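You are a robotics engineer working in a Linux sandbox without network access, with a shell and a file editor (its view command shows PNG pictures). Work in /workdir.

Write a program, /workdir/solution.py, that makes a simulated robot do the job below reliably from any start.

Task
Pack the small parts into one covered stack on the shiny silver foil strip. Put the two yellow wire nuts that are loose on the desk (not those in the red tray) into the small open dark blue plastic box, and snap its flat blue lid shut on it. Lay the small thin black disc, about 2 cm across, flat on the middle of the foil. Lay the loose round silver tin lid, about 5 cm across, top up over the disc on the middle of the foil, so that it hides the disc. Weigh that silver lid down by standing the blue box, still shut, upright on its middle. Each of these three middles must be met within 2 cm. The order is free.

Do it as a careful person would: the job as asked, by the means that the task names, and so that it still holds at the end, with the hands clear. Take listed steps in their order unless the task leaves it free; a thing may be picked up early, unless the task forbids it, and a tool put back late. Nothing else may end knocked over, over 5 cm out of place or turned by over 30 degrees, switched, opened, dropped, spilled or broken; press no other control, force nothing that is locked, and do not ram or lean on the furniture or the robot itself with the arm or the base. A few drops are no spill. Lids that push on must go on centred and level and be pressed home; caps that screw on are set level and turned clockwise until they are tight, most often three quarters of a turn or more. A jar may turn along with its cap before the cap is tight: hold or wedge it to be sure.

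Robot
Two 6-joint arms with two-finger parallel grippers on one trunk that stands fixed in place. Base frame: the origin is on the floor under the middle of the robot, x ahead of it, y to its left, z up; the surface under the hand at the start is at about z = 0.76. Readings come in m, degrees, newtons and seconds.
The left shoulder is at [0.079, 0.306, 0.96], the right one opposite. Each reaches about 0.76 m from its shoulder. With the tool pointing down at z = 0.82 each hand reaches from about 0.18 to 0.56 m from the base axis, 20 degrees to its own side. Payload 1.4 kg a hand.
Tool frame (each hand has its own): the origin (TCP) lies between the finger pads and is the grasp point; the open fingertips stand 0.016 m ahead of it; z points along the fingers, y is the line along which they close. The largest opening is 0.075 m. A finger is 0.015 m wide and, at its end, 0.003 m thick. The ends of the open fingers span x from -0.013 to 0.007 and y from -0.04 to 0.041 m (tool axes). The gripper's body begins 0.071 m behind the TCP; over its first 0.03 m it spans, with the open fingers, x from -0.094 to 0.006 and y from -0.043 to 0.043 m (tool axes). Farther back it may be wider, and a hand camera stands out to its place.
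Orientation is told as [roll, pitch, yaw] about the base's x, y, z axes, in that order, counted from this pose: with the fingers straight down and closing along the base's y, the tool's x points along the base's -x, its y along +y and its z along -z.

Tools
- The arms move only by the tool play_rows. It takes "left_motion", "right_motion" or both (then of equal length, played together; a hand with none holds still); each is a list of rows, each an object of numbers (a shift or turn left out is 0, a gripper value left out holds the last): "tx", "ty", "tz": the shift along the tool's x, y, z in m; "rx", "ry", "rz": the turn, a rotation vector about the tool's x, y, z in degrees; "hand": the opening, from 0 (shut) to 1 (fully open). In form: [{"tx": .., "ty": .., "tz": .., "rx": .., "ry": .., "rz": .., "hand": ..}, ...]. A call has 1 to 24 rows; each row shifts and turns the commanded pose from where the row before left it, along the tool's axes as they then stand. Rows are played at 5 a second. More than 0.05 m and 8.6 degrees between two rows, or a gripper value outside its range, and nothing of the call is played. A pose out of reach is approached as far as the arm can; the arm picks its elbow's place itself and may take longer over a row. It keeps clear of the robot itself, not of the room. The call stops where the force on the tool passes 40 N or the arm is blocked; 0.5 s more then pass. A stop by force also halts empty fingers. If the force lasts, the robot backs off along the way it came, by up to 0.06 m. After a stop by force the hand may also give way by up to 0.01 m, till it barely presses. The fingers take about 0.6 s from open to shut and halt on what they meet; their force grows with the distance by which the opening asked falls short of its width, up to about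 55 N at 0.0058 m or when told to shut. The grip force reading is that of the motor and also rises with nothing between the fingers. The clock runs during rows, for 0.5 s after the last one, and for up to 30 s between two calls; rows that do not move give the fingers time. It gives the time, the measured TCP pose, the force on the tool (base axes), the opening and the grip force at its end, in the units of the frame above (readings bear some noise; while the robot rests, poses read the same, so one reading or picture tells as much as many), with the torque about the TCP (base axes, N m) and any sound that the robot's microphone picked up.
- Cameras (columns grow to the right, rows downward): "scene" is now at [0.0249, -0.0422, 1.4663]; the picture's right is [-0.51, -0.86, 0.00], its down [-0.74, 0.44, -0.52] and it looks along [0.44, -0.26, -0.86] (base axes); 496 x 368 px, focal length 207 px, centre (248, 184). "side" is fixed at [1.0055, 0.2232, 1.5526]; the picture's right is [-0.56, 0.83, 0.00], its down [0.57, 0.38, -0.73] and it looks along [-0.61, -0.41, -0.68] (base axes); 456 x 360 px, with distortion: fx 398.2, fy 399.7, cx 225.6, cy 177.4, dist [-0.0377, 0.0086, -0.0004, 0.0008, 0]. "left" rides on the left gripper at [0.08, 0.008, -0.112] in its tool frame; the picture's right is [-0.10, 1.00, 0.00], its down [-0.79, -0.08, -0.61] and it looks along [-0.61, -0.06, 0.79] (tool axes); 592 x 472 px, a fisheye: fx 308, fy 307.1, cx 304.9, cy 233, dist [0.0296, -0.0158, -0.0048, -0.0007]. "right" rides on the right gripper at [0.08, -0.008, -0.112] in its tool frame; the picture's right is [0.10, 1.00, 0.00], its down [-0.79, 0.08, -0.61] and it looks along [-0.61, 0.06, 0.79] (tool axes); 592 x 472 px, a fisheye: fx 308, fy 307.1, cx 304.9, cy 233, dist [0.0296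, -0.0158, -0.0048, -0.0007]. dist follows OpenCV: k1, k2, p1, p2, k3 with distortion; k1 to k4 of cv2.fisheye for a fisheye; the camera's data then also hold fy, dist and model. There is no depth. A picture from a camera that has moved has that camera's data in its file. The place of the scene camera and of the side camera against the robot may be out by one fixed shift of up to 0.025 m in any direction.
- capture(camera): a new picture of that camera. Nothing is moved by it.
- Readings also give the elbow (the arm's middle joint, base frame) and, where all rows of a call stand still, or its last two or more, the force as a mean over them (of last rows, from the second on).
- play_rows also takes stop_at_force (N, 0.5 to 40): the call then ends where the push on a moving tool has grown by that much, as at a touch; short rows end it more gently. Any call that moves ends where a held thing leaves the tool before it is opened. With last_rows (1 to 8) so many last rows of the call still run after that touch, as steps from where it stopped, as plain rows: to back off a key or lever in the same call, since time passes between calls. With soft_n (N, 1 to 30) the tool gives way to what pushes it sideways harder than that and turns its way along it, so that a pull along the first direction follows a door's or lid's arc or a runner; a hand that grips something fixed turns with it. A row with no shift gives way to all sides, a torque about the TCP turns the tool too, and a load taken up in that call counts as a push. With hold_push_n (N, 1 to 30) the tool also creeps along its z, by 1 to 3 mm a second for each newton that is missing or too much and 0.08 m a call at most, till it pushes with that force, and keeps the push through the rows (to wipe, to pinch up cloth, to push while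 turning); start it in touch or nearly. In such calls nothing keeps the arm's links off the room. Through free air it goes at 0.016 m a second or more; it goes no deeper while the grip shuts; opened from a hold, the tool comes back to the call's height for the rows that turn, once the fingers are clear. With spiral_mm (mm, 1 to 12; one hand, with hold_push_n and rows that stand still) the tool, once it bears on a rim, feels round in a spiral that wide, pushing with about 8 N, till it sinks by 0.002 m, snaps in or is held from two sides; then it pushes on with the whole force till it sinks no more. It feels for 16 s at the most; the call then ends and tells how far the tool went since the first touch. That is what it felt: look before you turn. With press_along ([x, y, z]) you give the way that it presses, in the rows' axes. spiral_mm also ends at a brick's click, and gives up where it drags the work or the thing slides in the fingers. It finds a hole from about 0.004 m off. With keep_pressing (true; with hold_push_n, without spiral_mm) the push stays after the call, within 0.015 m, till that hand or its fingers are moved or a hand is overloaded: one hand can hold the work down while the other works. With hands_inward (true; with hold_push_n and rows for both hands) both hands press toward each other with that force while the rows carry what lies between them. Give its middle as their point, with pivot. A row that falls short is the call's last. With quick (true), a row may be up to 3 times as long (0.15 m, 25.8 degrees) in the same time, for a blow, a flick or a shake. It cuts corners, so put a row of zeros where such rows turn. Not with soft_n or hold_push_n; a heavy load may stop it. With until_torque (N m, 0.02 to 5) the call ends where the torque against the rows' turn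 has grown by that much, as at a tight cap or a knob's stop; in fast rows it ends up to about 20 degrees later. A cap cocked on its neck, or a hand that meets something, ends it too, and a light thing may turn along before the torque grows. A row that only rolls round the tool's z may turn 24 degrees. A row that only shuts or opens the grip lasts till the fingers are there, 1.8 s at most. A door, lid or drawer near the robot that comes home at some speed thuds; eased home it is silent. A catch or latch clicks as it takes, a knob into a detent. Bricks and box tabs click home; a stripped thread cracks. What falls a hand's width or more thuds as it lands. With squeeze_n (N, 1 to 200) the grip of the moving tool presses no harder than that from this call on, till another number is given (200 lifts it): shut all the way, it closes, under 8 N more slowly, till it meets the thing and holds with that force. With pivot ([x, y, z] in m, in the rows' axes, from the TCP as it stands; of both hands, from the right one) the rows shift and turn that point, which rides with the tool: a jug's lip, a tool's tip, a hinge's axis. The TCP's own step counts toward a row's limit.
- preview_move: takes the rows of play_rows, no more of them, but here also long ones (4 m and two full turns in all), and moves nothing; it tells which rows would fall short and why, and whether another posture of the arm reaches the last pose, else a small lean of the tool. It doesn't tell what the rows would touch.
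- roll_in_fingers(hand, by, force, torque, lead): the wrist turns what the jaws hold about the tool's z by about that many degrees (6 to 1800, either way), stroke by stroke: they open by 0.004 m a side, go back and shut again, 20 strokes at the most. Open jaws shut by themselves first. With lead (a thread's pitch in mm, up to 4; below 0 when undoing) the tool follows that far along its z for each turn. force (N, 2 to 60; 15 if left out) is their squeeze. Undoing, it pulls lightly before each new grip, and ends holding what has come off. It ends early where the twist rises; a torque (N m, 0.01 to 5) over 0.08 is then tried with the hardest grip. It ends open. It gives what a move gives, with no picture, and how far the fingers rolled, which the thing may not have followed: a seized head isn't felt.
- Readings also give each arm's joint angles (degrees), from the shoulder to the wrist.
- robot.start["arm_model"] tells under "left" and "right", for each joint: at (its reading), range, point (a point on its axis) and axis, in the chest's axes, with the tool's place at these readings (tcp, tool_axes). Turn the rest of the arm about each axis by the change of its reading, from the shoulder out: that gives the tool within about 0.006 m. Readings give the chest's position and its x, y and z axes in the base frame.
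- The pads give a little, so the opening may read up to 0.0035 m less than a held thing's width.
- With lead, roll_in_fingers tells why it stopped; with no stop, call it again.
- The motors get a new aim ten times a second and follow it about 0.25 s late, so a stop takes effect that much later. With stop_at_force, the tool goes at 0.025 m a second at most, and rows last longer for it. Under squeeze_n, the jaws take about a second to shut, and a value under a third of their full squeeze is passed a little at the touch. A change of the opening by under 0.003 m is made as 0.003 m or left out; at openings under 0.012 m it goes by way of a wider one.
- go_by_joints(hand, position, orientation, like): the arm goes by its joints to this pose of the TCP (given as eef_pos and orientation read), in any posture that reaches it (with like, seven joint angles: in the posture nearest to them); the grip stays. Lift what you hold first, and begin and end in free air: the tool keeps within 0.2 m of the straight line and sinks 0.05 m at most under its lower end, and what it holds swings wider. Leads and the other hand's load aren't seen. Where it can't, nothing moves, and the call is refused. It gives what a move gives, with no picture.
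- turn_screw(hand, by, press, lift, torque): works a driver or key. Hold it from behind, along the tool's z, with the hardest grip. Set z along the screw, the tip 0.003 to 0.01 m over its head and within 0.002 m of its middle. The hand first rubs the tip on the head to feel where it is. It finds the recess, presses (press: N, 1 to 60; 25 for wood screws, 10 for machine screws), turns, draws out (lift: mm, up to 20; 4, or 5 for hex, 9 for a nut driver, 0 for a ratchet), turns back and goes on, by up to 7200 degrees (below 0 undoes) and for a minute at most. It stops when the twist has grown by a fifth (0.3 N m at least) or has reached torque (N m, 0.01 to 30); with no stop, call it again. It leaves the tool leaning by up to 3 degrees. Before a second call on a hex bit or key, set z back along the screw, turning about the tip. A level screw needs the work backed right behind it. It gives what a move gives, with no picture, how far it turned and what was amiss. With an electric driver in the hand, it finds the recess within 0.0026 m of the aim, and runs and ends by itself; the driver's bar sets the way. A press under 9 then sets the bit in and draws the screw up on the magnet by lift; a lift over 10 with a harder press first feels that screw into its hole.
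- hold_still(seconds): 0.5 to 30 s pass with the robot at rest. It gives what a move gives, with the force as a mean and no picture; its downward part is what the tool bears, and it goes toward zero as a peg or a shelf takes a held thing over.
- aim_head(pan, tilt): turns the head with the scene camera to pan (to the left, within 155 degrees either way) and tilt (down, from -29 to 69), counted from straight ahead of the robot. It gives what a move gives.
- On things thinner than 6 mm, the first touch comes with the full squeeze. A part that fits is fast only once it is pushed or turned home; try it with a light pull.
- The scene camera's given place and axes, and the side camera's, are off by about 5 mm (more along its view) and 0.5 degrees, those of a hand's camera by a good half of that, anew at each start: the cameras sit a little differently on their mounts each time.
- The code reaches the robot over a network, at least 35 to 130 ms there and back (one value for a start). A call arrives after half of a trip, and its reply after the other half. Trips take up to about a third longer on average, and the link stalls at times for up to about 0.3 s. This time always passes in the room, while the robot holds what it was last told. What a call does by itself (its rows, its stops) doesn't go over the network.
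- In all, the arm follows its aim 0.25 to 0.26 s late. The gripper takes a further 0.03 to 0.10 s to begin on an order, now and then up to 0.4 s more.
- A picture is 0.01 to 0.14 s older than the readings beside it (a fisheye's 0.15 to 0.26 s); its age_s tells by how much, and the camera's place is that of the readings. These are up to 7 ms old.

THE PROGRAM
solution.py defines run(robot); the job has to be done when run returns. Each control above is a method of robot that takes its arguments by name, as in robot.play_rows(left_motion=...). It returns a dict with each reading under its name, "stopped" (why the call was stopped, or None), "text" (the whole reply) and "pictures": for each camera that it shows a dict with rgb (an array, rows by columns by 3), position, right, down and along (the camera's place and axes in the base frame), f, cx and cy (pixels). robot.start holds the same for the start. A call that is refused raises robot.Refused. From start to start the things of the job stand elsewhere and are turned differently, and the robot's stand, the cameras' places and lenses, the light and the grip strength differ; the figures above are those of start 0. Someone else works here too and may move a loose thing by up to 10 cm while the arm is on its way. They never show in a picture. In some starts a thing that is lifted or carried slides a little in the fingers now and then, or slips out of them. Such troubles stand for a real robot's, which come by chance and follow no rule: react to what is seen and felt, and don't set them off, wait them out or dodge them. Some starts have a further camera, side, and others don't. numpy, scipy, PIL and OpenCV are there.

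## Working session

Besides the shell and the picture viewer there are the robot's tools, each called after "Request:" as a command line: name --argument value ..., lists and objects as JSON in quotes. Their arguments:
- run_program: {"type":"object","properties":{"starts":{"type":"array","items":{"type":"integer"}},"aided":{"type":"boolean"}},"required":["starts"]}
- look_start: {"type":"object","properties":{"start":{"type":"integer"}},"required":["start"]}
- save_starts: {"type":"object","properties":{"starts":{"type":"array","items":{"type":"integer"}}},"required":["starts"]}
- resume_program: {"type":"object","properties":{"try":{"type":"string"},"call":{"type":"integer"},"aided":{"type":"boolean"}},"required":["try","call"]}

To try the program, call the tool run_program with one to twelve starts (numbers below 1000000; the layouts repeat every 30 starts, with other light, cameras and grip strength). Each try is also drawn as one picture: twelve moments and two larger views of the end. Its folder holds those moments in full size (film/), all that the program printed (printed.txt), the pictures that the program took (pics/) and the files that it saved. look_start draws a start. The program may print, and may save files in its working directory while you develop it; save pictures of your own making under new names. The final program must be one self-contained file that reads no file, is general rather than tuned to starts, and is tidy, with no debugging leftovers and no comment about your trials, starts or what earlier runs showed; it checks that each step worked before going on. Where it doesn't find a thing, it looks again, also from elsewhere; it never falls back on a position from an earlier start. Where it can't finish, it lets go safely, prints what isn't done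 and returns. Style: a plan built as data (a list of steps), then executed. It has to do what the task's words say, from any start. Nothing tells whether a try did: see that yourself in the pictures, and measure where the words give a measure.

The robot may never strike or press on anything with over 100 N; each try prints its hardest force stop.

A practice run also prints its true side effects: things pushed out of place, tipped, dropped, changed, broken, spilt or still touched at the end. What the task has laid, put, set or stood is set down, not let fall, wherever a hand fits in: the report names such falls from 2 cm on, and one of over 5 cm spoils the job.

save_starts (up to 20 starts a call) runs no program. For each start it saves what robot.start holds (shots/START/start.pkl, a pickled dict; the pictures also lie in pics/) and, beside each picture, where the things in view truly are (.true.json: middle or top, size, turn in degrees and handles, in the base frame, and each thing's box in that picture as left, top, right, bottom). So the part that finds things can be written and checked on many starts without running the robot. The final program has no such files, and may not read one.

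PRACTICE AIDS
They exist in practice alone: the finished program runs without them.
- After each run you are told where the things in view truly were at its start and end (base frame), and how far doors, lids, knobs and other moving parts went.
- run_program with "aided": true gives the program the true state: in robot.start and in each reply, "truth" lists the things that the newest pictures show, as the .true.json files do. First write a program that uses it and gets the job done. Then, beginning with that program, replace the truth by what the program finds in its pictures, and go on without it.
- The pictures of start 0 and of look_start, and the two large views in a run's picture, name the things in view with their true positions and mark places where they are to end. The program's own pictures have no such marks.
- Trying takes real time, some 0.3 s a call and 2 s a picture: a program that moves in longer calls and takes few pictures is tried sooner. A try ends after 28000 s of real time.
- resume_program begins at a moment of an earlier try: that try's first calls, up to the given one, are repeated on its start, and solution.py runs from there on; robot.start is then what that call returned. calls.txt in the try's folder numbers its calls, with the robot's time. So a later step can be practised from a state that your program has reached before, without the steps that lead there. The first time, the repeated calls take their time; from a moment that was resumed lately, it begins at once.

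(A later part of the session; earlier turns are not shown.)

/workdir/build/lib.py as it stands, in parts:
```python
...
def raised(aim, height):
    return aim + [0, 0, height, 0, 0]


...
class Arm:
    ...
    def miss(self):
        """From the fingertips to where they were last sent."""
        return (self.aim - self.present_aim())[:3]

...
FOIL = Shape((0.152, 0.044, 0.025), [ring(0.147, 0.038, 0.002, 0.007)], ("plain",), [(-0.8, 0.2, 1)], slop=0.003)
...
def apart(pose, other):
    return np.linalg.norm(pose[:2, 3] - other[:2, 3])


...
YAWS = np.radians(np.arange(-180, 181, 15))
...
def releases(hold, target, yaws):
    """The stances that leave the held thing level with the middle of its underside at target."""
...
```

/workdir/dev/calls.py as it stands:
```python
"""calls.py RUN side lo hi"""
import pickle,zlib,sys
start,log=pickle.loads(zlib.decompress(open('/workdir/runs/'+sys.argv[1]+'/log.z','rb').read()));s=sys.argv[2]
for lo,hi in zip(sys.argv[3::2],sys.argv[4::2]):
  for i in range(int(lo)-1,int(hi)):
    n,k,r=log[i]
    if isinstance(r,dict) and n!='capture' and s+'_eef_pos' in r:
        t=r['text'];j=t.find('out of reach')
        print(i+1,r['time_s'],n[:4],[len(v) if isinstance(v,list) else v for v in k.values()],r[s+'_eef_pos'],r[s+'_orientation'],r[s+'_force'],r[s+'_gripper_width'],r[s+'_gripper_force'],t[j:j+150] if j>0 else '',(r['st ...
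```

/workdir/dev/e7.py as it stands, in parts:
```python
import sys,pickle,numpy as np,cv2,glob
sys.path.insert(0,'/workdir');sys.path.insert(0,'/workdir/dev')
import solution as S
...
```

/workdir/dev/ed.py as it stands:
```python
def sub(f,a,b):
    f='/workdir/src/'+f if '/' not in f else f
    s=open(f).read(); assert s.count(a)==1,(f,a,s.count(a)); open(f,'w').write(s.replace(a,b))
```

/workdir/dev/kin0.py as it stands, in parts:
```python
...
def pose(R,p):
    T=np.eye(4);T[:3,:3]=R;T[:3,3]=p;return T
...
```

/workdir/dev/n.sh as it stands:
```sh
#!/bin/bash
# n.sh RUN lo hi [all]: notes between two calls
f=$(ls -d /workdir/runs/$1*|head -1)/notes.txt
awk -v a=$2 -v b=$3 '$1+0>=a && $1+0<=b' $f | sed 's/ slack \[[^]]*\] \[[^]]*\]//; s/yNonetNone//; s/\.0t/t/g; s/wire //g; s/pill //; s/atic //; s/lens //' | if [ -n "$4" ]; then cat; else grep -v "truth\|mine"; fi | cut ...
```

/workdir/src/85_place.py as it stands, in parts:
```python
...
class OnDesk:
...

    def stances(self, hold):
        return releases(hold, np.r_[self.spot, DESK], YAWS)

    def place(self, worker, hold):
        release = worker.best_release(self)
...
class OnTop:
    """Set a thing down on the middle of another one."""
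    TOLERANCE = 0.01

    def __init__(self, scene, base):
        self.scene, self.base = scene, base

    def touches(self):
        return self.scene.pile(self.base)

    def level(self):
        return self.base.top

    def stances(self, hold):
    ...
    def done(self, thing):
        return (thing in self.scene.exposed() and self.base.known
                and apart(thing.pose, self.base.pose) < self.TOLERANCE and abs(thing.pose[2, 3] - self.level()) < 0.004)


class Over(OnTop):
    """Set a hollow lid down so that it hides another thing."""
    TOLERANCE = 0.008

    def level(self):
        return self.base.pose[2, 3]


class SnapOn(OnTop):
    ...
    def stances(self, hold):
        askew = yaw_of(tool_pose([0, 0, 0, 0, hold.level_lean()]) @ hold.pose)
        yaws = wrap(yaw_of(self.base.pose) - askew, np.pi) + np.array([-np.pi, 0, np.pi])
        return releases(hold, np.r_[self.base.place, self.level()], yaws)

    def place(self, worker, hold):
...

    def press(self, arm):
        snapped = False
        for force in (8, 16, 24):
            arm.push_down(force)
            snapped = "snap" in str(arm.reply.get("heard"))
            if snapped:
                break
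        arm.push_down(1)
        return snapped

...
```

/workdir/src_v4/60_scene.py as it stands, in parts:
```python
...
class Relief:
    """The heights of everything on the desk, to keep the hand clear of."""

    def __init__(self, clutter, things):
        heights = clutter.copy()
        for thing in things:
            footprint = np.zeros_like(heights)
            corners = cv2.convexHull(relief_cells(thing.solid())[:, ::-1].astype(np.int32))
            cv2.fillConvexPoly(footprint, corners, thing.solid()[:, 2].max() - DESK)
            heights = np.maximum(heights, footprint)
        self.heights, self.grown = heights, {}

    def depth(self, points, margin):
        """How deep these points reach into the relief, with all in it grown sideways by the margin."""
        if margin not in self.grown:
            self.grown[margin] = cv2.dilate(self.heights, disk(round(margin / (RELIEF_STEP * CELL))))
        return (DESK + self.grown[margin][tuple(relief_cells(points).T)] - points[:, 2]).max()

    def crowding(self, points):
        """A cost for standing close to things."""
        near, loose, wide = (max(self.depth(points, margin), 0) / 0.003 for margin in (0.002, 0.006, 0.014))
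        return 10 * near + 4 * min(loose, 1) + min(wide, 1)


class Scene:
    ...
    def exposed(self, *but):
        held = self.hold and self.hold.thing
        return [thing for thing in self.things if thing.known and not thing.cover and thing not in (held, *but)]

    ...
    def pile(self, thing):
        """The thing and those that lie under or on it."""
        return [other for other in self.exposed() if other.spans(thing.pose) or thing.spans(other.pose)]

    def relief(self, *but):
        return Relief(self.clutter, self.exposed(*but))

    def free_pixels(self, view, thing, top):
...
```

```bash
cd /workdir && dev/n.sh 022_start18 71 260 | cut -c1-150 | head -90
```

```text
  71 grip 0.031 -> 0.0315
  73 PLAN first nut Inside ('right', '[314 56 770][60 0]', 0.011, 0.0)
  77 look right [314 56 820][60 0] box:0.9 lid:0.95 first:0.99
  80 lowered err [1.2 0.2 1.3] [-0.22 0.16] F [0.4, -0.8, 1.5]
  81 grip 0 -> 0.0084
  82 release [336 -35 792][91 0] 2.3
  86 look right [335 36 814][91 0] box:0.98 lid:0.91
  87 release [336 -35 792][91 0] 2.3
  91 lowered err [0.4 0.3 0.7] [-0.05 0.00] F [0.1, -0.7, 1.0]
  92 lowered err [-0.6 1.8 0.6] [0.35 -0.11] F [0.7, 0.9, 2.9]
  93 grip 0.0122 -> 0.0125
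  94 grip 0 -> 0.0
  98 look right [335 36 820][91 0] box:0.94 lid:0.93
  98 blobs [107]
  99 grip 0.031 -> 0.0312
 101 PLAN second nut Inside ('right', '[299 121 771][60 12]', 0.011, 0.8)
 104 look right [299 121 822][60 12] second:0.98
 107 lowered err [-0.5 0.9 -1.6] [0.04 -0.06] F [-1.4, -2.0, -0.7]
 108 grip 0 -> 0.0076
 109 release [335 -6 792][90 0] 0.7
 113 look right [335 35 822][90 0] box:0.94 lid:0.92
 114 release [335 -6 792][90 0] 0.7
 118 lowered err [-1.2 -0.6 -0.4] [-0.03 -0.24] F [0.7, -0.6, -1.2]
 119 lowered err [1.5 1.3 1.0] [-0.01 0.19] F [2.1, 2.9, 1.2]
 120 grip 0.0122 -> 0.0125
 121 grip 0 -> 0.0
 125 look right [335 35 820][90 0] box:0.84 lid:0.92
 125 blobs [220]
 126 grip 0.052 -> 0.0517
 128 PLAN blue lid SnapOn ('right', '[322 -129 760][90 0]', 0.032, 0.3)
 131 look right [322 -129 820][90 0] box:0.87 lid:0.98 foil:0.84
 133 lowered err [0.5 0.8 0.5] [0.44 -0.02] F [-0.6, -1.2, 3.6]
 134 grip 0 -> 0.0315
 135 release [334 -20 803][91 -0] 0.3
 139 look right [286 7 815][151 -0] box:0.81 disc:0.89 foil:0.86
 140 release [335 -21 801][90 -9] 1.4
 154 seated [-0.3 -0.4 4.3] [-0.08 -0.36]
 155 push 8 [-0.33 0.55 3.70] [-2.3, -3.3, 7.8] None
 156 !! play_rows None snap
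 156 push 16 [-1.34 3.50 1.84] [0.8, -0.3, 15.1] snap
 157 push 1 [0.47 1.13 3.24] [-1.5, -1.5, 2.2] None
 158 grip 0.04 -> 0.0403
 162 look right [334 -21 821][90 -9] box:0.91 lid:0.9 foil:0.85
 164 grip 0.042 -> 0.0422
 166 PLAN black disc OnTop ('left', '[300 183 761][-30 0]', 0.022, 0.0)
 169 look left [300 183 820][-30 0] lid:0.98 disc:0.91
 171 lowered err [0.4 0.9 -0.3] [-0.18 -0.06] F [-0.8, 0.2, 2.6]
 172 grip 0 -> 0.0209
 173 release [238 -90 762][-60 -0] 0.0
 177 look left [264 -105 798][-30 -0] box:0.94 foil:0.92
 178 release [236 -88 762][-60 -0] 0.0
 183 lowered err [0.7 -1.0 1.6] [-0.02 0.36] F [0.0, 0.1, 1.3]
 184 grip 0.03 -> 0.03
 188 look left [237 -89 820][-60 -0] box:0.92 disc:0.87 foil:0.96
 189 grip 0.071 -> 0.0707
 191 PLAN tin lid Over ('left', '[220 41 761][0 0]', 0.051, 1.3)
 194 look left [220 41 820][0 0] lid:0.95 disc:0.82 foil:0.95
 196 lowered err [-0.6 0.7 0.3] [0.08 -0.36] F [-0.9, 1.1, 1.4]
 197 grip 0 -> 0.0502
 198 release [236 -89 761][-60 -0] 0.0
 202 look left [252 -116 797][-60 -0] box:0.92 disc:0.73 foil:0.97
 203 release [236 -88 761][-60 -0] 0.0
 208 lowered err [0.8 -2.0 1.7] [0.02 0.32] F [0.1, 0.0, 2.3]
 209 grip 0.059 -> 0.0589
 213 look left [237 -92 820][-60 -0] box:0.89 lid:0.67 foil:0.95
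 214 grip 0.071 -> 0.0707
 216 PLAN tin lid OnDesk ('left', '[236 -91 762][-45 0]', 0.051, 0.1)
 219 look left [236 -91 820][-45 0] box:0.92 lid:0.78 foil:0.95
 221 PRINT Setback: the hand has met something on its way down
 224 PLAN tin lid OnDesk ('left', '[237 -90 762][-15 0]', 0.051, 0.3)
 227 look left [237 -90 820][-15 0] lid:0.76 foil:0.94
 229 PRINT Setback: the hand has met something on its way down
 232 PLAN tin lid OnDesk ('left', '[240 -93 762][15 0]', 0.051, 0.4)
 235 look left [240 -93 820][15 0] lid:0.72 foil:0.93
 240 lowered err [1.5 -2.2 4.1] [0.10 0.29] F [0.1, 1.8, 2.3]
 241 grip 0 -> 0.0494
 242 release [340 80 763][-15 0] 0.1
 248 lowered err [-1.4 0.2 3.3] [0.02 -0.42] F [-1.9, 1.6, 6.1]
 249 grip 0.059 -> 0.0597
 251 grip 0.042 -> 0.0418
 253 PLAN black disc OnTop ('left', '[236 -90 762][-75 0]', 0.022, 0.1)
 256 look left [236 -90 820][-75 0] box:0.89 disc:0.6 foil:0.95
 256 PRINT Setback: the black disc has moved
 258 PLAN black disc OnTop ('left', '[244 -89 762][-75 0]', 0.022, 0.1)
```

View /workdir/runs/022_start22/film.png

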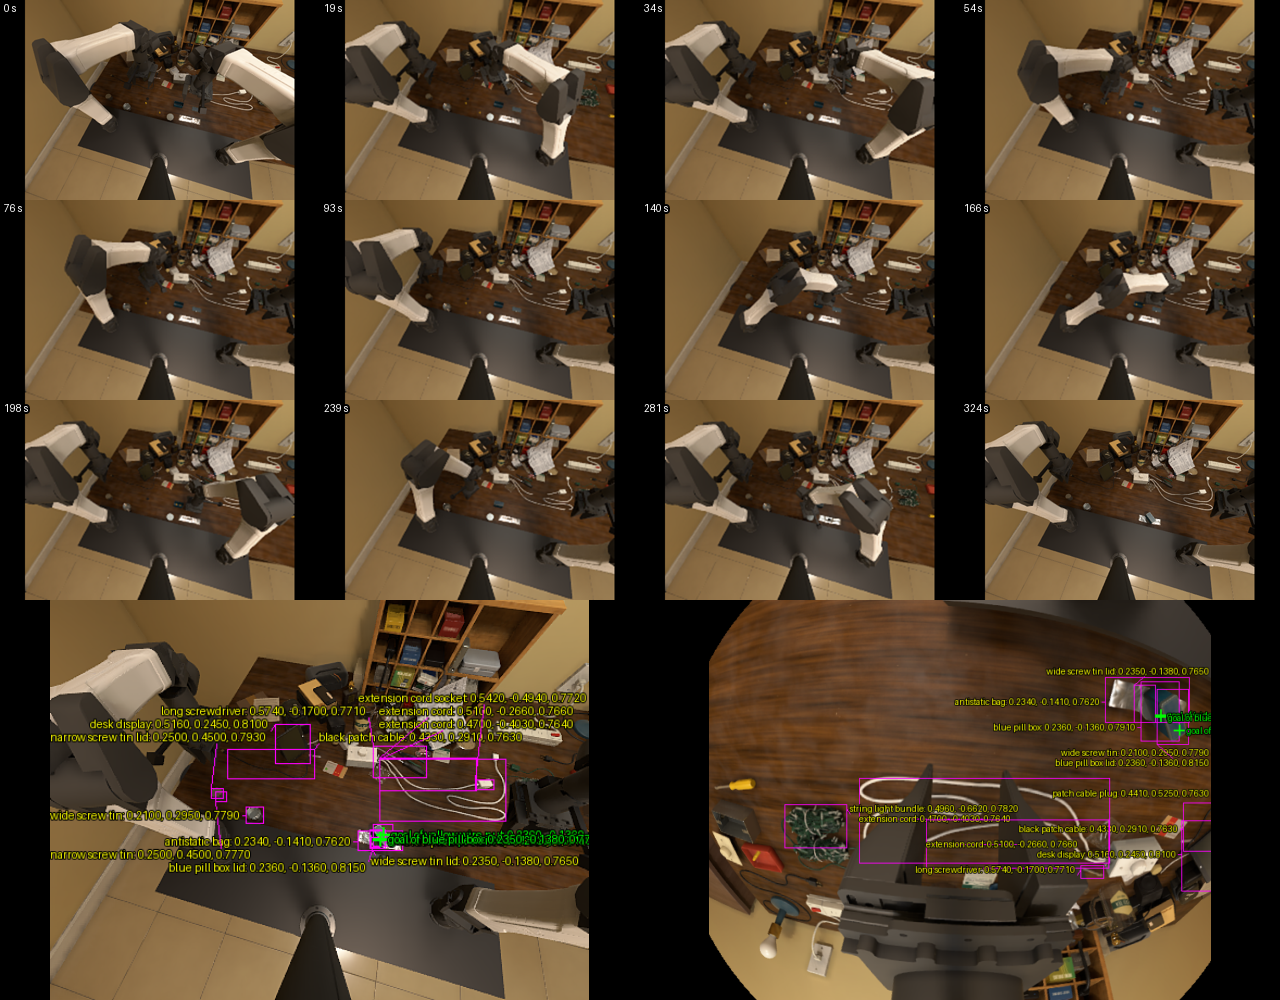

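```bash
cd /workdir && dev/n.sh 022_start18 177 332 a | grep -v "release\|grip" | sed 's/nut\[[^]]*\]y[-0-9]*t[0-9]* //g; s/ box lid\[[^]]*\]y[-0-9]*t[0-9]*//' | cut -c1-190 | head -75
```

```text
 177 look left [264 -105 798][-30 -0] box:0.94 foil:0.92
 177      truth box[334 -20 781]y-90t0 cap[267 -106 800]y77t0 bag[234 -90 767]  tin lid[220 40 765]y-90t0 
 177      mine  box[335.1 -19.0 760.0]y90.4 foil[236.3 -88.5 760.0]y92.0 hold [-3.4 0.0 16.7][0.0 179.8 -0.0]
 183 lowered err [0.7 -1.0 1.6] [-0.02 0.36] F [0.0, 0.1, 1.3]
 188 look left [237 -89 820][-60 -0] box:0.92 disc:0.87 foil:0.96
 188      truth box[334 -20 781]y-90t0 cap[235 -91 764]y46t4 bag[228 -91 764]  tin lid[220 40 765]y-90t0 
 188      mine  box[335.2 -19.0 760.0]y90.3 disc[236.2 -89.8 761.0]y-60.0 foil[227.5 -91.8 760.0]y94.8 
 191 PLAN tin lid Over ('left', '[220 41 761][0 0]', 0.051, 1.3)
 194 look left [220 41 820][0 0] lid:0.95 disc:0.82 foil:0.95
 194      truth box[334 -20 781]y-90t0 cap[235 -91 764]y46t4 bag[228 -91 764]  tin lid[220 40 765]y-90t0 
 194      mine  lid[220.3 40.8 760.0]y0.0 disc[236.5 -89.9 761.0]y-60.0 foil[226.9 -91.3 760.0]y95.2 
 196 lowered err [-0.6 0.7 0.3] [0.08 -0.36] F [-0.9, 1.1, 1.4]
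 202 look left [252 -116 797][-60 -0] box:0.92 disc:0.73 foil:0.97
 202      truth box[334 -20 781]y-90t0 cap[235 -91 764]y46t4 bag[228 -91 764]  tin lid[253 -115 802]y-146t1 
 202      mine  box[335.2 -18.8 760.0]y90.2 disc[236.5 -89.6 761.0]y-60.0 foil[227.8 -92.2 760.0]y94.7 hold [-4.5 0.0 16.3][0.0 179.7 -0.0]
 208 lowered err [0.8 -2.0 1.7] [0.02 0.32] F [0.1, 0.0, 2.3]
 213 look left [237 -92 820][-60 -0] box:0.89 lid:0.67 foil:0.95
 213      truth box[334 -20 781]y-90t0 cap[234 -91 764]y46t1 bag[227 -92 762]  tin lid[236 -91 766]y-146t1 
 213      mine  box[334.5 -19.5 760.0]y90.2 lid[236.5 -90.8 761.0]y-60.0 foil[225.5 -92.0 760.0]y94.3 
 216 PLAN tin lid OnDesk ('left', '[236 -91 762][-45 0]', 0.051, 0.1)
 219 look left [236 -91 820][-45 0] box:0.92 lid:0.78 foil:0.95
 219      truth box[334 -20 781]y-90t0 cap[234 -91 764]y46t1 bag[227 -92 762]  tin lid[236 -91 766]y-146t1 
 219      mine  box[335.0 -18.7 760.0]y90.0 lid[236.9 -89.9 761.0]y-60.0 foil[225.8 -91.6 760.0]y94.4 
 221 PRINT Setback: the hand has met something on its way down
 224 PLAN tin lid OnDesk ('left', '[237 -90 762][-15 0]', 0.051, 0.3)
 227 look left [237 -90 820][-15 0] lid:0.76 foil:0.94
 227      truth box[334 -20 781]y-90t0 cap[242 -84 764]y4t1 bag[227 -91 762]  tin lid[240 -93 765]y-137t1 
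 227      mine  lid[240.3 -92.7 761.0]y-60.0 foil[225.0 -90.6 760.0]y94.7 
 229 PRINT Setback: the hand has met something on its way down
 232 PLAN tin lid OnDesk ('left', '[240 -93 762][15 0]', 0.051, 0.4)
 235 look left [240 -93 820][15 0] lid:0.72 foil:0.93
 235      truth box[334 -20 781]y-90t0 cap[245 -88 764]y-3t1 bag[227 -91 762]  tin lid[240 -94 765]y-138t1 
 235      mine  lid[241.1 -93.8 761.0]y-60.0 foil[225.2 -89.9 760.0]y95.2 
 240 lowered err [1.5 -2.2 4.1] [0.10 0.29] F [0.1, 1.8, 2.3]
 248 lowered err [-1.4 0.2 3.3] [0.02 -0.42] F [-1.9, 1.6, 6.1]
 253 PLAN black disc OnTop ('left', '[236 -90 762][-75 0]', 0.022, 0.1)
 256 look left [236 -90 820][-75 0] box:0.89 disc:0.6 foil:0.95
 256      truth box[334 -20 781]y-90t0 cap[244 -90 763]y-9t1 bag[227 -91 765]  tin lid[336 80 765]y-177t0 
 256      mine  box[334.5 -19.7 760.0]y90.3 disc[244.0 -88.8 761.0]y-60.0 foil[225.9 -90.9 760.0]y94.4 
 256 PRINT Setback: the black disc has moved
 258 PLAN black disc OnTop ('left', '[244 -89 762][-75 0]', 0.022, 0.1)
 261 look left [244 -89 820][-75 0] box:0.88 disc:0.76 foil:0.95
 261      truth box[334 -20 781]y-90t0 cap[244 -90 763]y-9t1 bag[227 -91 765]  tin lid[336 80 765]y-177t0 
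 261      mine  box[335.4 -19.0 760.0]y90.2 disc[245.5 -88.7 761.0]y-60.0 foil[227.0 -90.9 760.0]y94.7 
 264 lowered err [0.5 -0.1 0.7] [-0.04 0.12] F [-2.5, 5.4, 0.9]
 270 look left [253 -106 797][-30 -0] box:0.92 foil:0.87
 270      truth box[334 -20 781]y-90t0 cap[253 -104 797]y4t1 bag[228 -87 767]  tin lid[336 80 765]y-177t0 
 270      mine  box[335.1 -19.2 760.0]y90.3 foil[230.2 -85.6 760.0]y92.6 hold [-3.7 0.0 16.2][0.0 179.8 -0.3]
 274 lowered err [-0.3 -1.7 1.0] [-0.05 0.34] F [1.0, -2.3, 3.5]
 279 look left [230 -87 820][-75 -0] box:0.89 disc:0.43? foil:0.94
 279      truth box[334 -20 781]y-90t0 cap[233 -84 765]y-45t4 bag[229 -84 764]  tin lid[336 80 765]y-177t0 
 279      mine  box[335.1 -19.0 760.0]y90.4 foil[228.7 -84.7 760.0]y92.8 
 282 look left [230 -87 820][-15 -0] box:0.95 lid:0.79 disc:0.56 foil:0.93
 282      truth box[334 -20 781]y-90t0 cap[233 -84 765]y-45t4 bag[229 -84 764]  tin lid[336 80 765]y-177t0 
 282      mine  box[335.5 -18.9 760.0]y90.1 lid[335.9 81.4 760.0]y-105.0 disc[233.8 -82.9 761.0]y-75.1 foil[228.1 -83.1 760.0]y93.4 
 285 PLAN tin lid Over ('left', '[336 81 761][0 0]', 0.051, 0.2)
 288 look left [336 81 820][0 0] box:0.88 lid:0.96
 288      truth box[334 -20 781]y-90t0 cap[233 -84 765]y-45t4 bag[229 -84 764]  tin lid[336 80 765]y-177t0 
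 288      mine  box[334.9 -19.0 760.0]y90.2 lid[336.2 81.5 760.0]y-105.0 
 291 lowered err [-0.1 0.2 -0.1] [0.11 -0.12] F [-1.2, 1.0, 1.4]
 297 look left [263 -91 798][-15 0] box:0.94 disc:0.9 foil:0.94
 297      truth box[334 -20 781]y-90t0 cap[233 -84 765]y-45t4 bag[229 -84 764]  tin lid[261 -91 799]y166t1 
 297      mine  box[335.5 -19.0 760.0]y89.9 disc[234.1 -83.0 761.0]y-75.1 foil[228.6 -83.2 760.0]y93.5 hold [-2.3 0.0 16.7][127.1 -127.1 0.1]
 303 lowered err [3.0 -1.2 3.2] [0.06 0.60] F [0.8, -3.6, 2.2]
 308 look left [266 -92 820][-15 0] lid:0.74 foil:0.95
 308      truth box[334 -20 781]y-90t0 cap[238 -83 764]y-51t1 bag[231 -84 762]  tin lid[235 -83 765]y169t1 
 308      mine  lid[236.5 -83.0 761.0]y-104.9 foil[230.0 -82.5 760.0]y89.1 
 311 PLAN blue box OnTop ('left', '[335 -19 784][-90 0]', 0.032, 0.2)
 314 look left [335 -19 820][-90 0] box:0.75
 314      truth box[334 -20 781]y-90t0 cap[238 -83 764]y-51t1 bag[231 -84 762]  tin lid[235 -83 765]y169t1 
 314      mine  box[335.1 -19.1 760.0]y90.1 
 316 lowered err [-0.5 -0.2 1.0] [0.14 0.13] F [-0.2, -0.7, 1.3]
 322 look left [244 -112 828][-75 24] lid:0.67
 322      truth box[243 -111 826]y-76t24 cap[238 -83 764]y-51t1 bag[231 -84 762]  tin lid[235 -83 765]y169t1 
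 322      mine  lid[236.1 -82.3 761.0]y-104.9 hold [-5.7 0.3 35.9][179.9 0.3 0.4]
```

```bash
cd /workdir && for s in 10 16 20 23 24; do echo == $s; n=$(grep "PLAN black" runs/022_start$s/notes.txt | head -1 | awk '{print $1}'); dev/n.sh 022_start$s $((n+8)) 400 a | grep "truth\|lowered" | sed 's/nut\[[^]]*\]y[-0-9]*t[0-9]* //g; s/ box lid\[[^]]*\]y[-0-9]*t[0-9]*//; s/truth//; s/  */ /g' | cut -c1-140 | awk '{k=$0; sub(/^ *[0-9]+/,"",k); if(k!=p) print; p=k}'; done; python3 dev/calls.py 022_start18 left 219 222 227 230 236 241
```

```text
== 10
 170 box[383 -61 781]y-90t0 cap[292 -127 776]y-138t0 bag[234 -140 767] tin lid[220 -10 765]y-90t0 
 176 lowered err [0.2 -1.0 0.4] [-0.08 0.17] F [-1.8, 2.8, 0.1]
 181 box[383 -61 781]y-90t0 cap[235 -140 765]y177t3 bag[237 -138 764] tin lid[220 -10 765]y-90t0 
 192 lowered err [-0.8 -1.4 -0.9] [-0.19 -0.17] F [-1.0, -2.2, 0.5]
 198 box[383 -61 781]y-90t0 cap[235 -140 765]y177t3 bag[237 -138 764] tin lid[276 -101 802]y-90t0 
 202 lowered err [0.3 -0.5 0.8] [-0.15 0.25] F [-0.5, -2.0, 1.8]
 207 box[383 -61 781]y-90t0 cap[235 -140 764]y177t1 bag[237 -138 762] tin lid[235 -140 765]y-90t0 
 216 lowered err [-0.3 -0.1 -1.0] [-0.08 0.02] F [-0.4, -0.4, 0.3]
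 222 box[274 -101 818]y-136t0 cap[235 -140 764]y177t1 bag[237 -138 762] tin lid[235 -140 765]y-90t0 
 225 lowered err [0.3 -0.9 1.0] [-0.24 -0.00] F [-1.6, -1.5, 0.4]
 230 box[236 -141 791]y-136t0 cap[231 -132 764]y174t1 bag[237 -138 762] tin lid[236 -140 765]y-90t0 
== 16
 176 box[350 -76 781]y-90t0 cap[265 -140 802]y-64t0 bag[234 -140 767] tin lid[220 -10 765]y-90t0 
 182 lowered err [-1.0 0.5 1.1] [-0.14 0.21] F [-3.2, 3.7, 0.5]
 187 box[350 -76 781]y-90t0 cap[233 -139 765]y-109t4 bag[234 -142 764] tin lid[220 -10 765]y-90t0 
 195 lowered err [0.8 -0.0 0.1] [0.03 -0.22] F [0.1, 0.2, 2.5]
 201 box[350 -76 781]y-90t0 cap[233 -139 765]y-109t4 bag[234 -142 764] tin lid[262 -141 802]y-90t0 
 205 lowered err [-0.1 -1.0 1.0] [0.01 0.15] F [3.3, -9.5, 1.0]
 210 box[350 -76 781]y-90t0 cap[234 -138 764]y-109t1 bag[235 -142 762] tin lid[235 -138 765]y-120t0 
 221 lowered err [-0.8 -0.4 0.1] [0.01 -0.04] F [-3.3, -3.2, 0.7]
 227 box[273 -98 818]y-135t0 cap[234 -138 764]y-109t1 bag[235 -142 762] tin lid[235 -138 765]y-120t0 
 230 lowered err [-0.0 -0.2 -0.7] [-0.11 0.11] F [-0.5, -0.1, 1.6]
 235 box[236 -136 791]y-136t0 cap[244 -134 764]y-109t0 bag[235 -142 762] tin lid[235 -138 765]y-120t0 
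== 20
 171 box[346 -34 781]y-90t0 cap[258 -118 801]y106t0 bag[234 -140 767] tin lid[220 -10 765]y-90t0 
 174 lowered err [-0.6 0.4 0.8] [0.08 0.10] F [0.3, -0.6, 2.1]
 179 box[346 -34 781]y-90t0 cap[234 -135 765]y107t4 bag[236 -139 764] tin lid[220 -10 765]y-90t0 
 190 lowered err [-0.1 -0.6 1.0] [-0.23 -0.05] F [0.0, 0.9, 2.1]
 196 box[346 -34 781]y-90t0 cap[234 -135 765]y107t4 bag[236 -139 764] tin lid[288 -119 802]y-120t0 
 202 lowered err [-0.1 -0.1 1.2] [-0.06 0.07] F [-3.5, 6.4, 1.6]
 207 box[346 -34 781]y-90t0 cap[234 -136 764]y107t1 bag[236 -139 762] tin lid[234 -135 765]y-120t0 
 217 lowered err [-0.5 -0.5 0.4] [-0.14 -0.15] F [-1.2, 1.0, 0.0]
 223 box[289 -118 814]y15t0 cap[234 -136 764]y107t1 bag[236 -139 762] tin lid[234 -135 765]y-120t0 
 227 lowered err [0.5 -0.1 0.4] [0.15 0.02] F [-1.0, 0.3, 0.8]
 232 box[236 -135 791]y-14t0 cap[234 -136 764]y107t1 bag[236 -139 762] tin lid[234 -135 765]y-120t0 
== 23
 168 box[376 -59 781]y-90t0 cap[293 -128 775]y61t1 bag[234 -140 767] tin lid[220 -10 765]y-90t0 
 172 lowered err [0.0 0.6 0.2] [0.27 0.22] F [-1.2, 0.3, 4.3]
 177 box[376 -59 781]y-90t0 cap[235 -137 765]y92t4 bag[236 -140 764] tin lid[220 -10 765]y-90t0 
 185 lowered err [0.4 -0.1 -0.7] [-0.15 0.00] F [-0.3, -0.6, 1.7]
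 191 box[376 -59 781]y-90t0 cap[235 -137 765]y92t4 bag[236 -140 764] tin lid[273 -100 801]y-90t0 
 195 lowered err [-0.2 0.8 0.5] [0.05 0.05] F [-2.3, -0.3, 2.3]
 200 box[376 -59 781]y-90t0 cap[232 -135 764]y92t1 bag[232 -137 762] tin lid[233 -133 765]y-89t1 
 209 lowered err [-1.2 -0.2 -1.4] [-0.20 -0.12] F [-2.1, -1.2, 1.7]
 215 box[275 -95 819]y-136t0 cap[232 -135 764]y92t1 bag[232 -137 762] tin lid[233 -133 765]y-89t1 
 218 lowered err [0.3 0.3 -1.1] [0.02 -0.26] F [0.0, -1.4, 3.0]
 223 box[234 -132 791]y-136t0 cap[232 -135 764]y92t1 bag[232 -137 762] tin lid[233 -133 765]y-89t0 
== 24
 165 box[318 -40 781]y-90t0 cap[293 -123 779]y-123t1 bag[234 -140 767] tin lid[220 -10 765]y-90t0 
 169 lowered err [0.3 1.6 1.2] [-0.19 -0.13] F [0.7, -0.6, 4.1]
 174 box[318 -40 781]y-90t0 cap[235 -136 765]y-93t4 bag[236 -139 764] tin lid[220 -10 765]y-90t0 
 182 lowered err [-0.2 1.1 0.3] [-0.04 0.12] F [-1.3, -0.1, 1.6]
 188 box[318 -40 781]y-90t0 cap[235 -136 765]y-93t4 bag[236 -139 764] tin lid[257 -114 802]y-75t0 
 192 lowered err [0.2 1.4 0.8] [0.07 0.11] F [-0.4, -2.0, 2.3]
 197 box[318 -40 781]y-90t0 cap[231 -140 764]y-92t1 bag[233 -142 762] tin lid[235 -135 765]y-75t0 
 205 lowered err [0.7 1.6 1.0] [-0.24 0.17] F [-0.5, 0.1, 1.4]
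 211 box[273 -94 818]y-133t0 cap[231 -140 764]y-92t1 bag[233 -142 762] tin lid[235 -135 765]y-75t0 
 214 lowered err [-1.3 0.8 -0.1] [0.44 0.12] F [-0.6, -1.0, 2.7]
 219 box[234 -132 791]y-133t0 cap[231 -140 764]y-92t1 bag[233 -142 762] tin lid[234 -135 765]y-75t0 
220 293.1 play [2] [0.2389, -0.0798, 0.8354] [-0.5, 2.7, -46.4] [1.7, -4.3, -1.5] 0.0707 0.0   
221 295.1 play [7] [0.2392, -0.0827, 0.7871] [-0.7, 1.8, -46.3] [-1.9, 3.5, 3.2] 0.0707 0.1   
222 297.0 play [6] [0.2413, -0.0856, 0.8398] [-1.0, 1.2, -46.8] [3.5, -6.9, -0.9] 0.0707 0.1   
228 303.1 play [2] [0.2415, -0.0846, 0.8414] [0.5, 2.5, -16.2] [-3.7, 3.4, 0.3] 0.0707 0.1   
229 305.1 play [7] [0.2415, -0.087, 0.7891] [0.3, 1.9, -16.7] [-1.9, 3.2, 2.4] 0.0707 0.1   
230 306.9 play [6] [0.2368, -0.0764, 0.8096] [2.7, 4.8, -16.2] [-0.2, -0.2, -9.0] 0.0707 0.1   
236 312.9 play [2] [0.24, -0.0858, 0.8374] [2.1, 2.1, 13.7] [-1.7, 1.6, -0.8] 0.0707 0.1   
237 314.9 play [7] [0.2424, -0.091, 0.7881] [1.0, 1.5, 13.6] [-1.7, 0.9, 3.3] 0.0707 0.0   
238 315.9 play [2] [0.2428, -0.091, 0.7869] [0.8, 1.6, 13.6] [-0.5, -0.5, 3.5] 0.0707 0.1   
239 316.9 play [2] [0.2419, -0.0907, 0.7845] [0.8, 1.6, 13.5] [-0.8, -1.0, 3.0] 0.0707 0.0   
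240 317.8 play [2] [0.2423, -0.0903, 0.7844] [0.8, 1.6, 13.6] [0.1, 1.8, 2.3] 0.0707 0.1   
241 320.2 play [1, 20] [0.2409, -0.0878, 0.7821] [1.6, 1.9, 13.4] [-3.9, 7.0, 1.4] 0.0494 16.7   
```

```bash
cd /workdir && cat > /tmp/e3.py <<'E'
import sys; sys.path.insert(0,'/workdir/dev')
from ed import sub
sub('60_scene.py','''    """The heights of everything on the desk, to keep the hand clear of."""

    def __init__(self, clutter, things):
''','''    """The heights of everything on the desk, to keep the hand clear of; `soft` things may be brushed."""

    def __init__(self, clutter, things, soft=()):
''')
sub('60_scene.py','''        self.heights, self.grown = heights, {}
''','''        self.heights, self.grown = heights, {}
        self.soft = Relief(np.zeros_like(clutter), soft) if soft else None
''')
sub('60_scene.py','''        return 10 * near + 4 * min(loose, 1) + min(wide, 1)
''','''        brushing = self.soft is not None and self.soft.depth(points, 0.002) > 0.003
        return 10 * near + 4 * min(loose, 1) + min(wide, 1) + brushing
''')
sub('60_scene.py','''        return Relief(self.clutter, self.exposed(*but))
''','''        return Relief(self.clutter, self.exposed(*but), [thing for thing in but if thing.shape is FOIL])
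''')
sub('85_place.py','''    TOLERANCE = 0.01

    def __init__''','''    TOLERANCE = 0.01
    LIMIT = 0.017                             # only beyond this is a pile taken apart again

    def __init__''')
sub('85_place.py','''    def stances(self, hold):
        return releases(hold, np.r_[self.base.place, self.level()], YAWS)

    def approach''','''    def target(self):
        return np.r_[self.base.place, self.level()]

    def stances(self, hold):
        return releases(hold, self.target(), YAWS)

    def approach''')
sub('85_place.py','''        return (thing in self.scene.exposed() and self.base.known
                and apart(thing.pose, self.base.pose) < self.TOLERANCE and abs(thing.pose[2, 3] - self.level()) < 0.004)
''','''        if thing not in self.scene.exposed() or not self.base.known:
            return False
        covered = any(other.top > thing.top for other in self.scene.pile(thing))
        return (apart(thing.pose, self.base.pose) < (self.LIMIT if covered else self.TOLERANCE)
                and abs(thing.pose[2, 3] - self.level()) < 0.004)
''')
sub('85_place.py','''    """Set a hollow lid down so that it hides another thing."""
    TOLERANCE = 0.008

    def level(self):
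        return self.base.pose[2, 3]
''','''    """Set a hollow lid down so that it hides another thing, on the middle of what that lies on."""
    PLAY = 0.004                              # how far off the hidden thing's middle it may be aimed

    def level(self):
        return self.base.pose[2, 3]

    def ground(self):
        return min(self.scene.pile(self.base), key=lambda thing: thing.top)

    def target(self):
        offset = self.ground().place - self.base.place
        return super().target() + np.r_[offset, 0] * self.PLAY / max(np.linalg.norm(offset), self.PLAY)

    def done(self, thing):
        return super().done(thing) and apart(thing.pose, self.ground().pose) < self.LIMIT
''')
sub('85_place.py','''        return releases(hold, np.r_[self.base.place, self.level()], yaws)
''','''        return releases(hold, self.target(), yaws)
''')
E
python3 /tmp/e3.py && ./mk.sh dev/tail.py && dev/n.sh 022_start18 134 160 a | cut -c1-220;  python3 dev/calls.py 022_start18 right 141 158
```

```text
1838 solution.py
 134 grip 0 -> 0.0315
 135 release [334 -20 803][91 -0] 0.3
 139 look right [286 7 815][151 -0] box:0.81 disc:0.89 foil:0.86
 139      truth nut[339 -25 773]y-38t0 box[334 -21 781]y-90t0 nut[333 -35 773]y14t0 cap[301 182 763]y76t0 bag[234 -90 767]  tin lid[220 40 765]y-90t0  box lid[285 6 816]y-30t0
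 139      mine  box[334.4 -20.7 760.0]y90.0 disc[300.1 183.0 760.0]y0.0 foil[237.8 -90.0 760.0]y91.9 hold [-3.6 0.7 14.9][-0.5 170.9 -0.2]
 140 release [335 -21 801][90 -9] 1.4
 154 seated [-0.3 -0.4 4.3] [-0.08 -0.36]
 155 push 8 [-0.33 0.55 3.70] [-2.3, -3.3, 7.8] None
 156 !! play_rows None snap
 156 push 16 [-1.34 3.50 1.84] [0.8, -0.3, 15.1] snap
 157 push 1 [0.47 1.13 3.24] [-1.5, -1.5, 2.2] None
 158 grip 0.04 -> 0.0403
141 194.9 play [2] [0.2942, -0.0127, 0.835] [3.8, 1.6, 145.8] [2.1, 3.2, -1.3] 0.0312 16.5   
142 198.3 play [14] [0.3386, -0.037, 0.8375] [0.4, 12.7, 85.8] [-3.8, -3.9, 0.3] 0.0312 16.1   
143 199.3 play [2] [0.3367, -0.0359, 0.8307] [0.4, 13.3, 85.8] [0.5, 0.1, 3.0] 0.0312 15.8   
144 200.3 play [2] [0.3372, -0.0354, 0.8303] [0.4, 13.1, 86.2] [3.4, 4.4, 3.5] 0.0312 16.3   
145 201.3 play [2] [0.3368, -0.0356, 0.8303] [0.4, 13.2, 86.1] [3.8, 2.9, 4.7] 0.0312 15.8   
146 202.3 play [2] [0.3367, -0.0353, 0.8297] [0.3, 13.2, 86.1] [2.7, 1.9, 6.0] 0.0312 16.1   
147 203.3 play [2] [0.3367, -0.0354, 0.8298] [0.4, 13.2, 86.3] [3.0, 2.5, 5.6] 0.0312 15.9   
148 204.3 play [2] [0.3365, -0.0351, 0.8283] [0.2, 13.2, 86.3] [1.8, 1.3, 5.8] 0.0312 16.6   
149 205.3 play [2] [0.3368, -0.0353, 0.8288] [0.3, 13.3, 86.3] [2.1, 1.6, 5.0] 0.0312 16.1   
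150 206.3 play [2] [0.3364, -0.0355, 0.827] [0.2, 13.2, 86.3] [-0.7, -2.8, 6.1] 0.0312 17.0   
151 207.2 play [2] [0.3362, -0.0354, 0.8274] [0.2, 13.2, 86.0] [0.9, 0.8, 3.4] 0.0312 17.0   
152 208.2 play [2] [0.3365, -0.035, 0.8269] [0.3, 13.1, 86.4] [0.7, -0.8, 5.6] 0.0312 16.6   
153 209.2 play [2] [0.3361, -0.035, 0.8274] [0.4, 13.5, 86.1] [-4.4, -6.5, 4.6] 0.0312 17.0   
154 210.2 play [2] [0.3363, -0.0346, 0.8266] [0.3, 13.3, 86.1] [1.0, 1.2, 6.6] 0.0312 16.6   
155 211.6 play [4] [0.3365, -0.034, 0.826] [0.3, 13.1, 86.0] [-2.3, -3.3, 7.8] 0.0315 17.2   
156 213.0 play [4] [0.3358, -0.0316, 0.824] [0.5, 12.4, 85.9] [0.8, -0.3, 15.1] 0.0315 17.6   snap
157 214.3 play [4] [0.3369, -0.0332, 0.8254] [0.2, 12.7, 85.8] [-1.5, -1.5, 2.2] 0.0315 17.3   
158 215.3 play [1] [0.3372, -0.0316, 0.8243] [0.1, 12.2, 85.8] [0.5, 0.5, 1.1] 0.0403 0.0   
```

```bash
cd /workdir && cat > /tmp/e4.py <<'E'
import sys; sys.path.insert(0,'/workdir/dev')
from ed import sub
sub('85_place.py','''                break

    def press''','''                break
            aim = raised(aim, max(0, -arm.miss()[2] - 0.002))      # a lid that has slid meets the rim early

    def press''')
E
python3 /tmp/e4.py && ./mk.sh dev/tail.py && python3 dev/replay.py runs/022_start23 2>&1 | grep -i "PLAN\|diverg\|error\|release" | cut -c1-120 | tail -12
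```

```text
1839 solution.py
 163 release [240 -139 762][45 -0] 1.0
 169 release [237 -136 762][45 -0] 1.0
 180 PLAN tin lid Over ('right', '[221 -10 762][45 -12]', 0.051, 1.9)
 185 lowered err [0.4 -0.1 -0.7] [-0.15 0.00] F [-0.3, -0.6, 1.7]diverged at 198: preview_move for hold_still
 187 release [237 -140 762][90 -12] 1.1
 192 release [238 -139 762][90 -12] 1.1
    release = self.approach(worker, hold)
    worker.look_at(hold.arm, self.base, worker.best_release(self).aim)
  File "/workdir/solution.py", line 1397, in best_release
    if hold.arm.may_reach(release.aim):
    if m!=n: raise End(f'diverged at {s.i}: {n} for {m}')
End: diverged at 198: preview_move for hold_still
```

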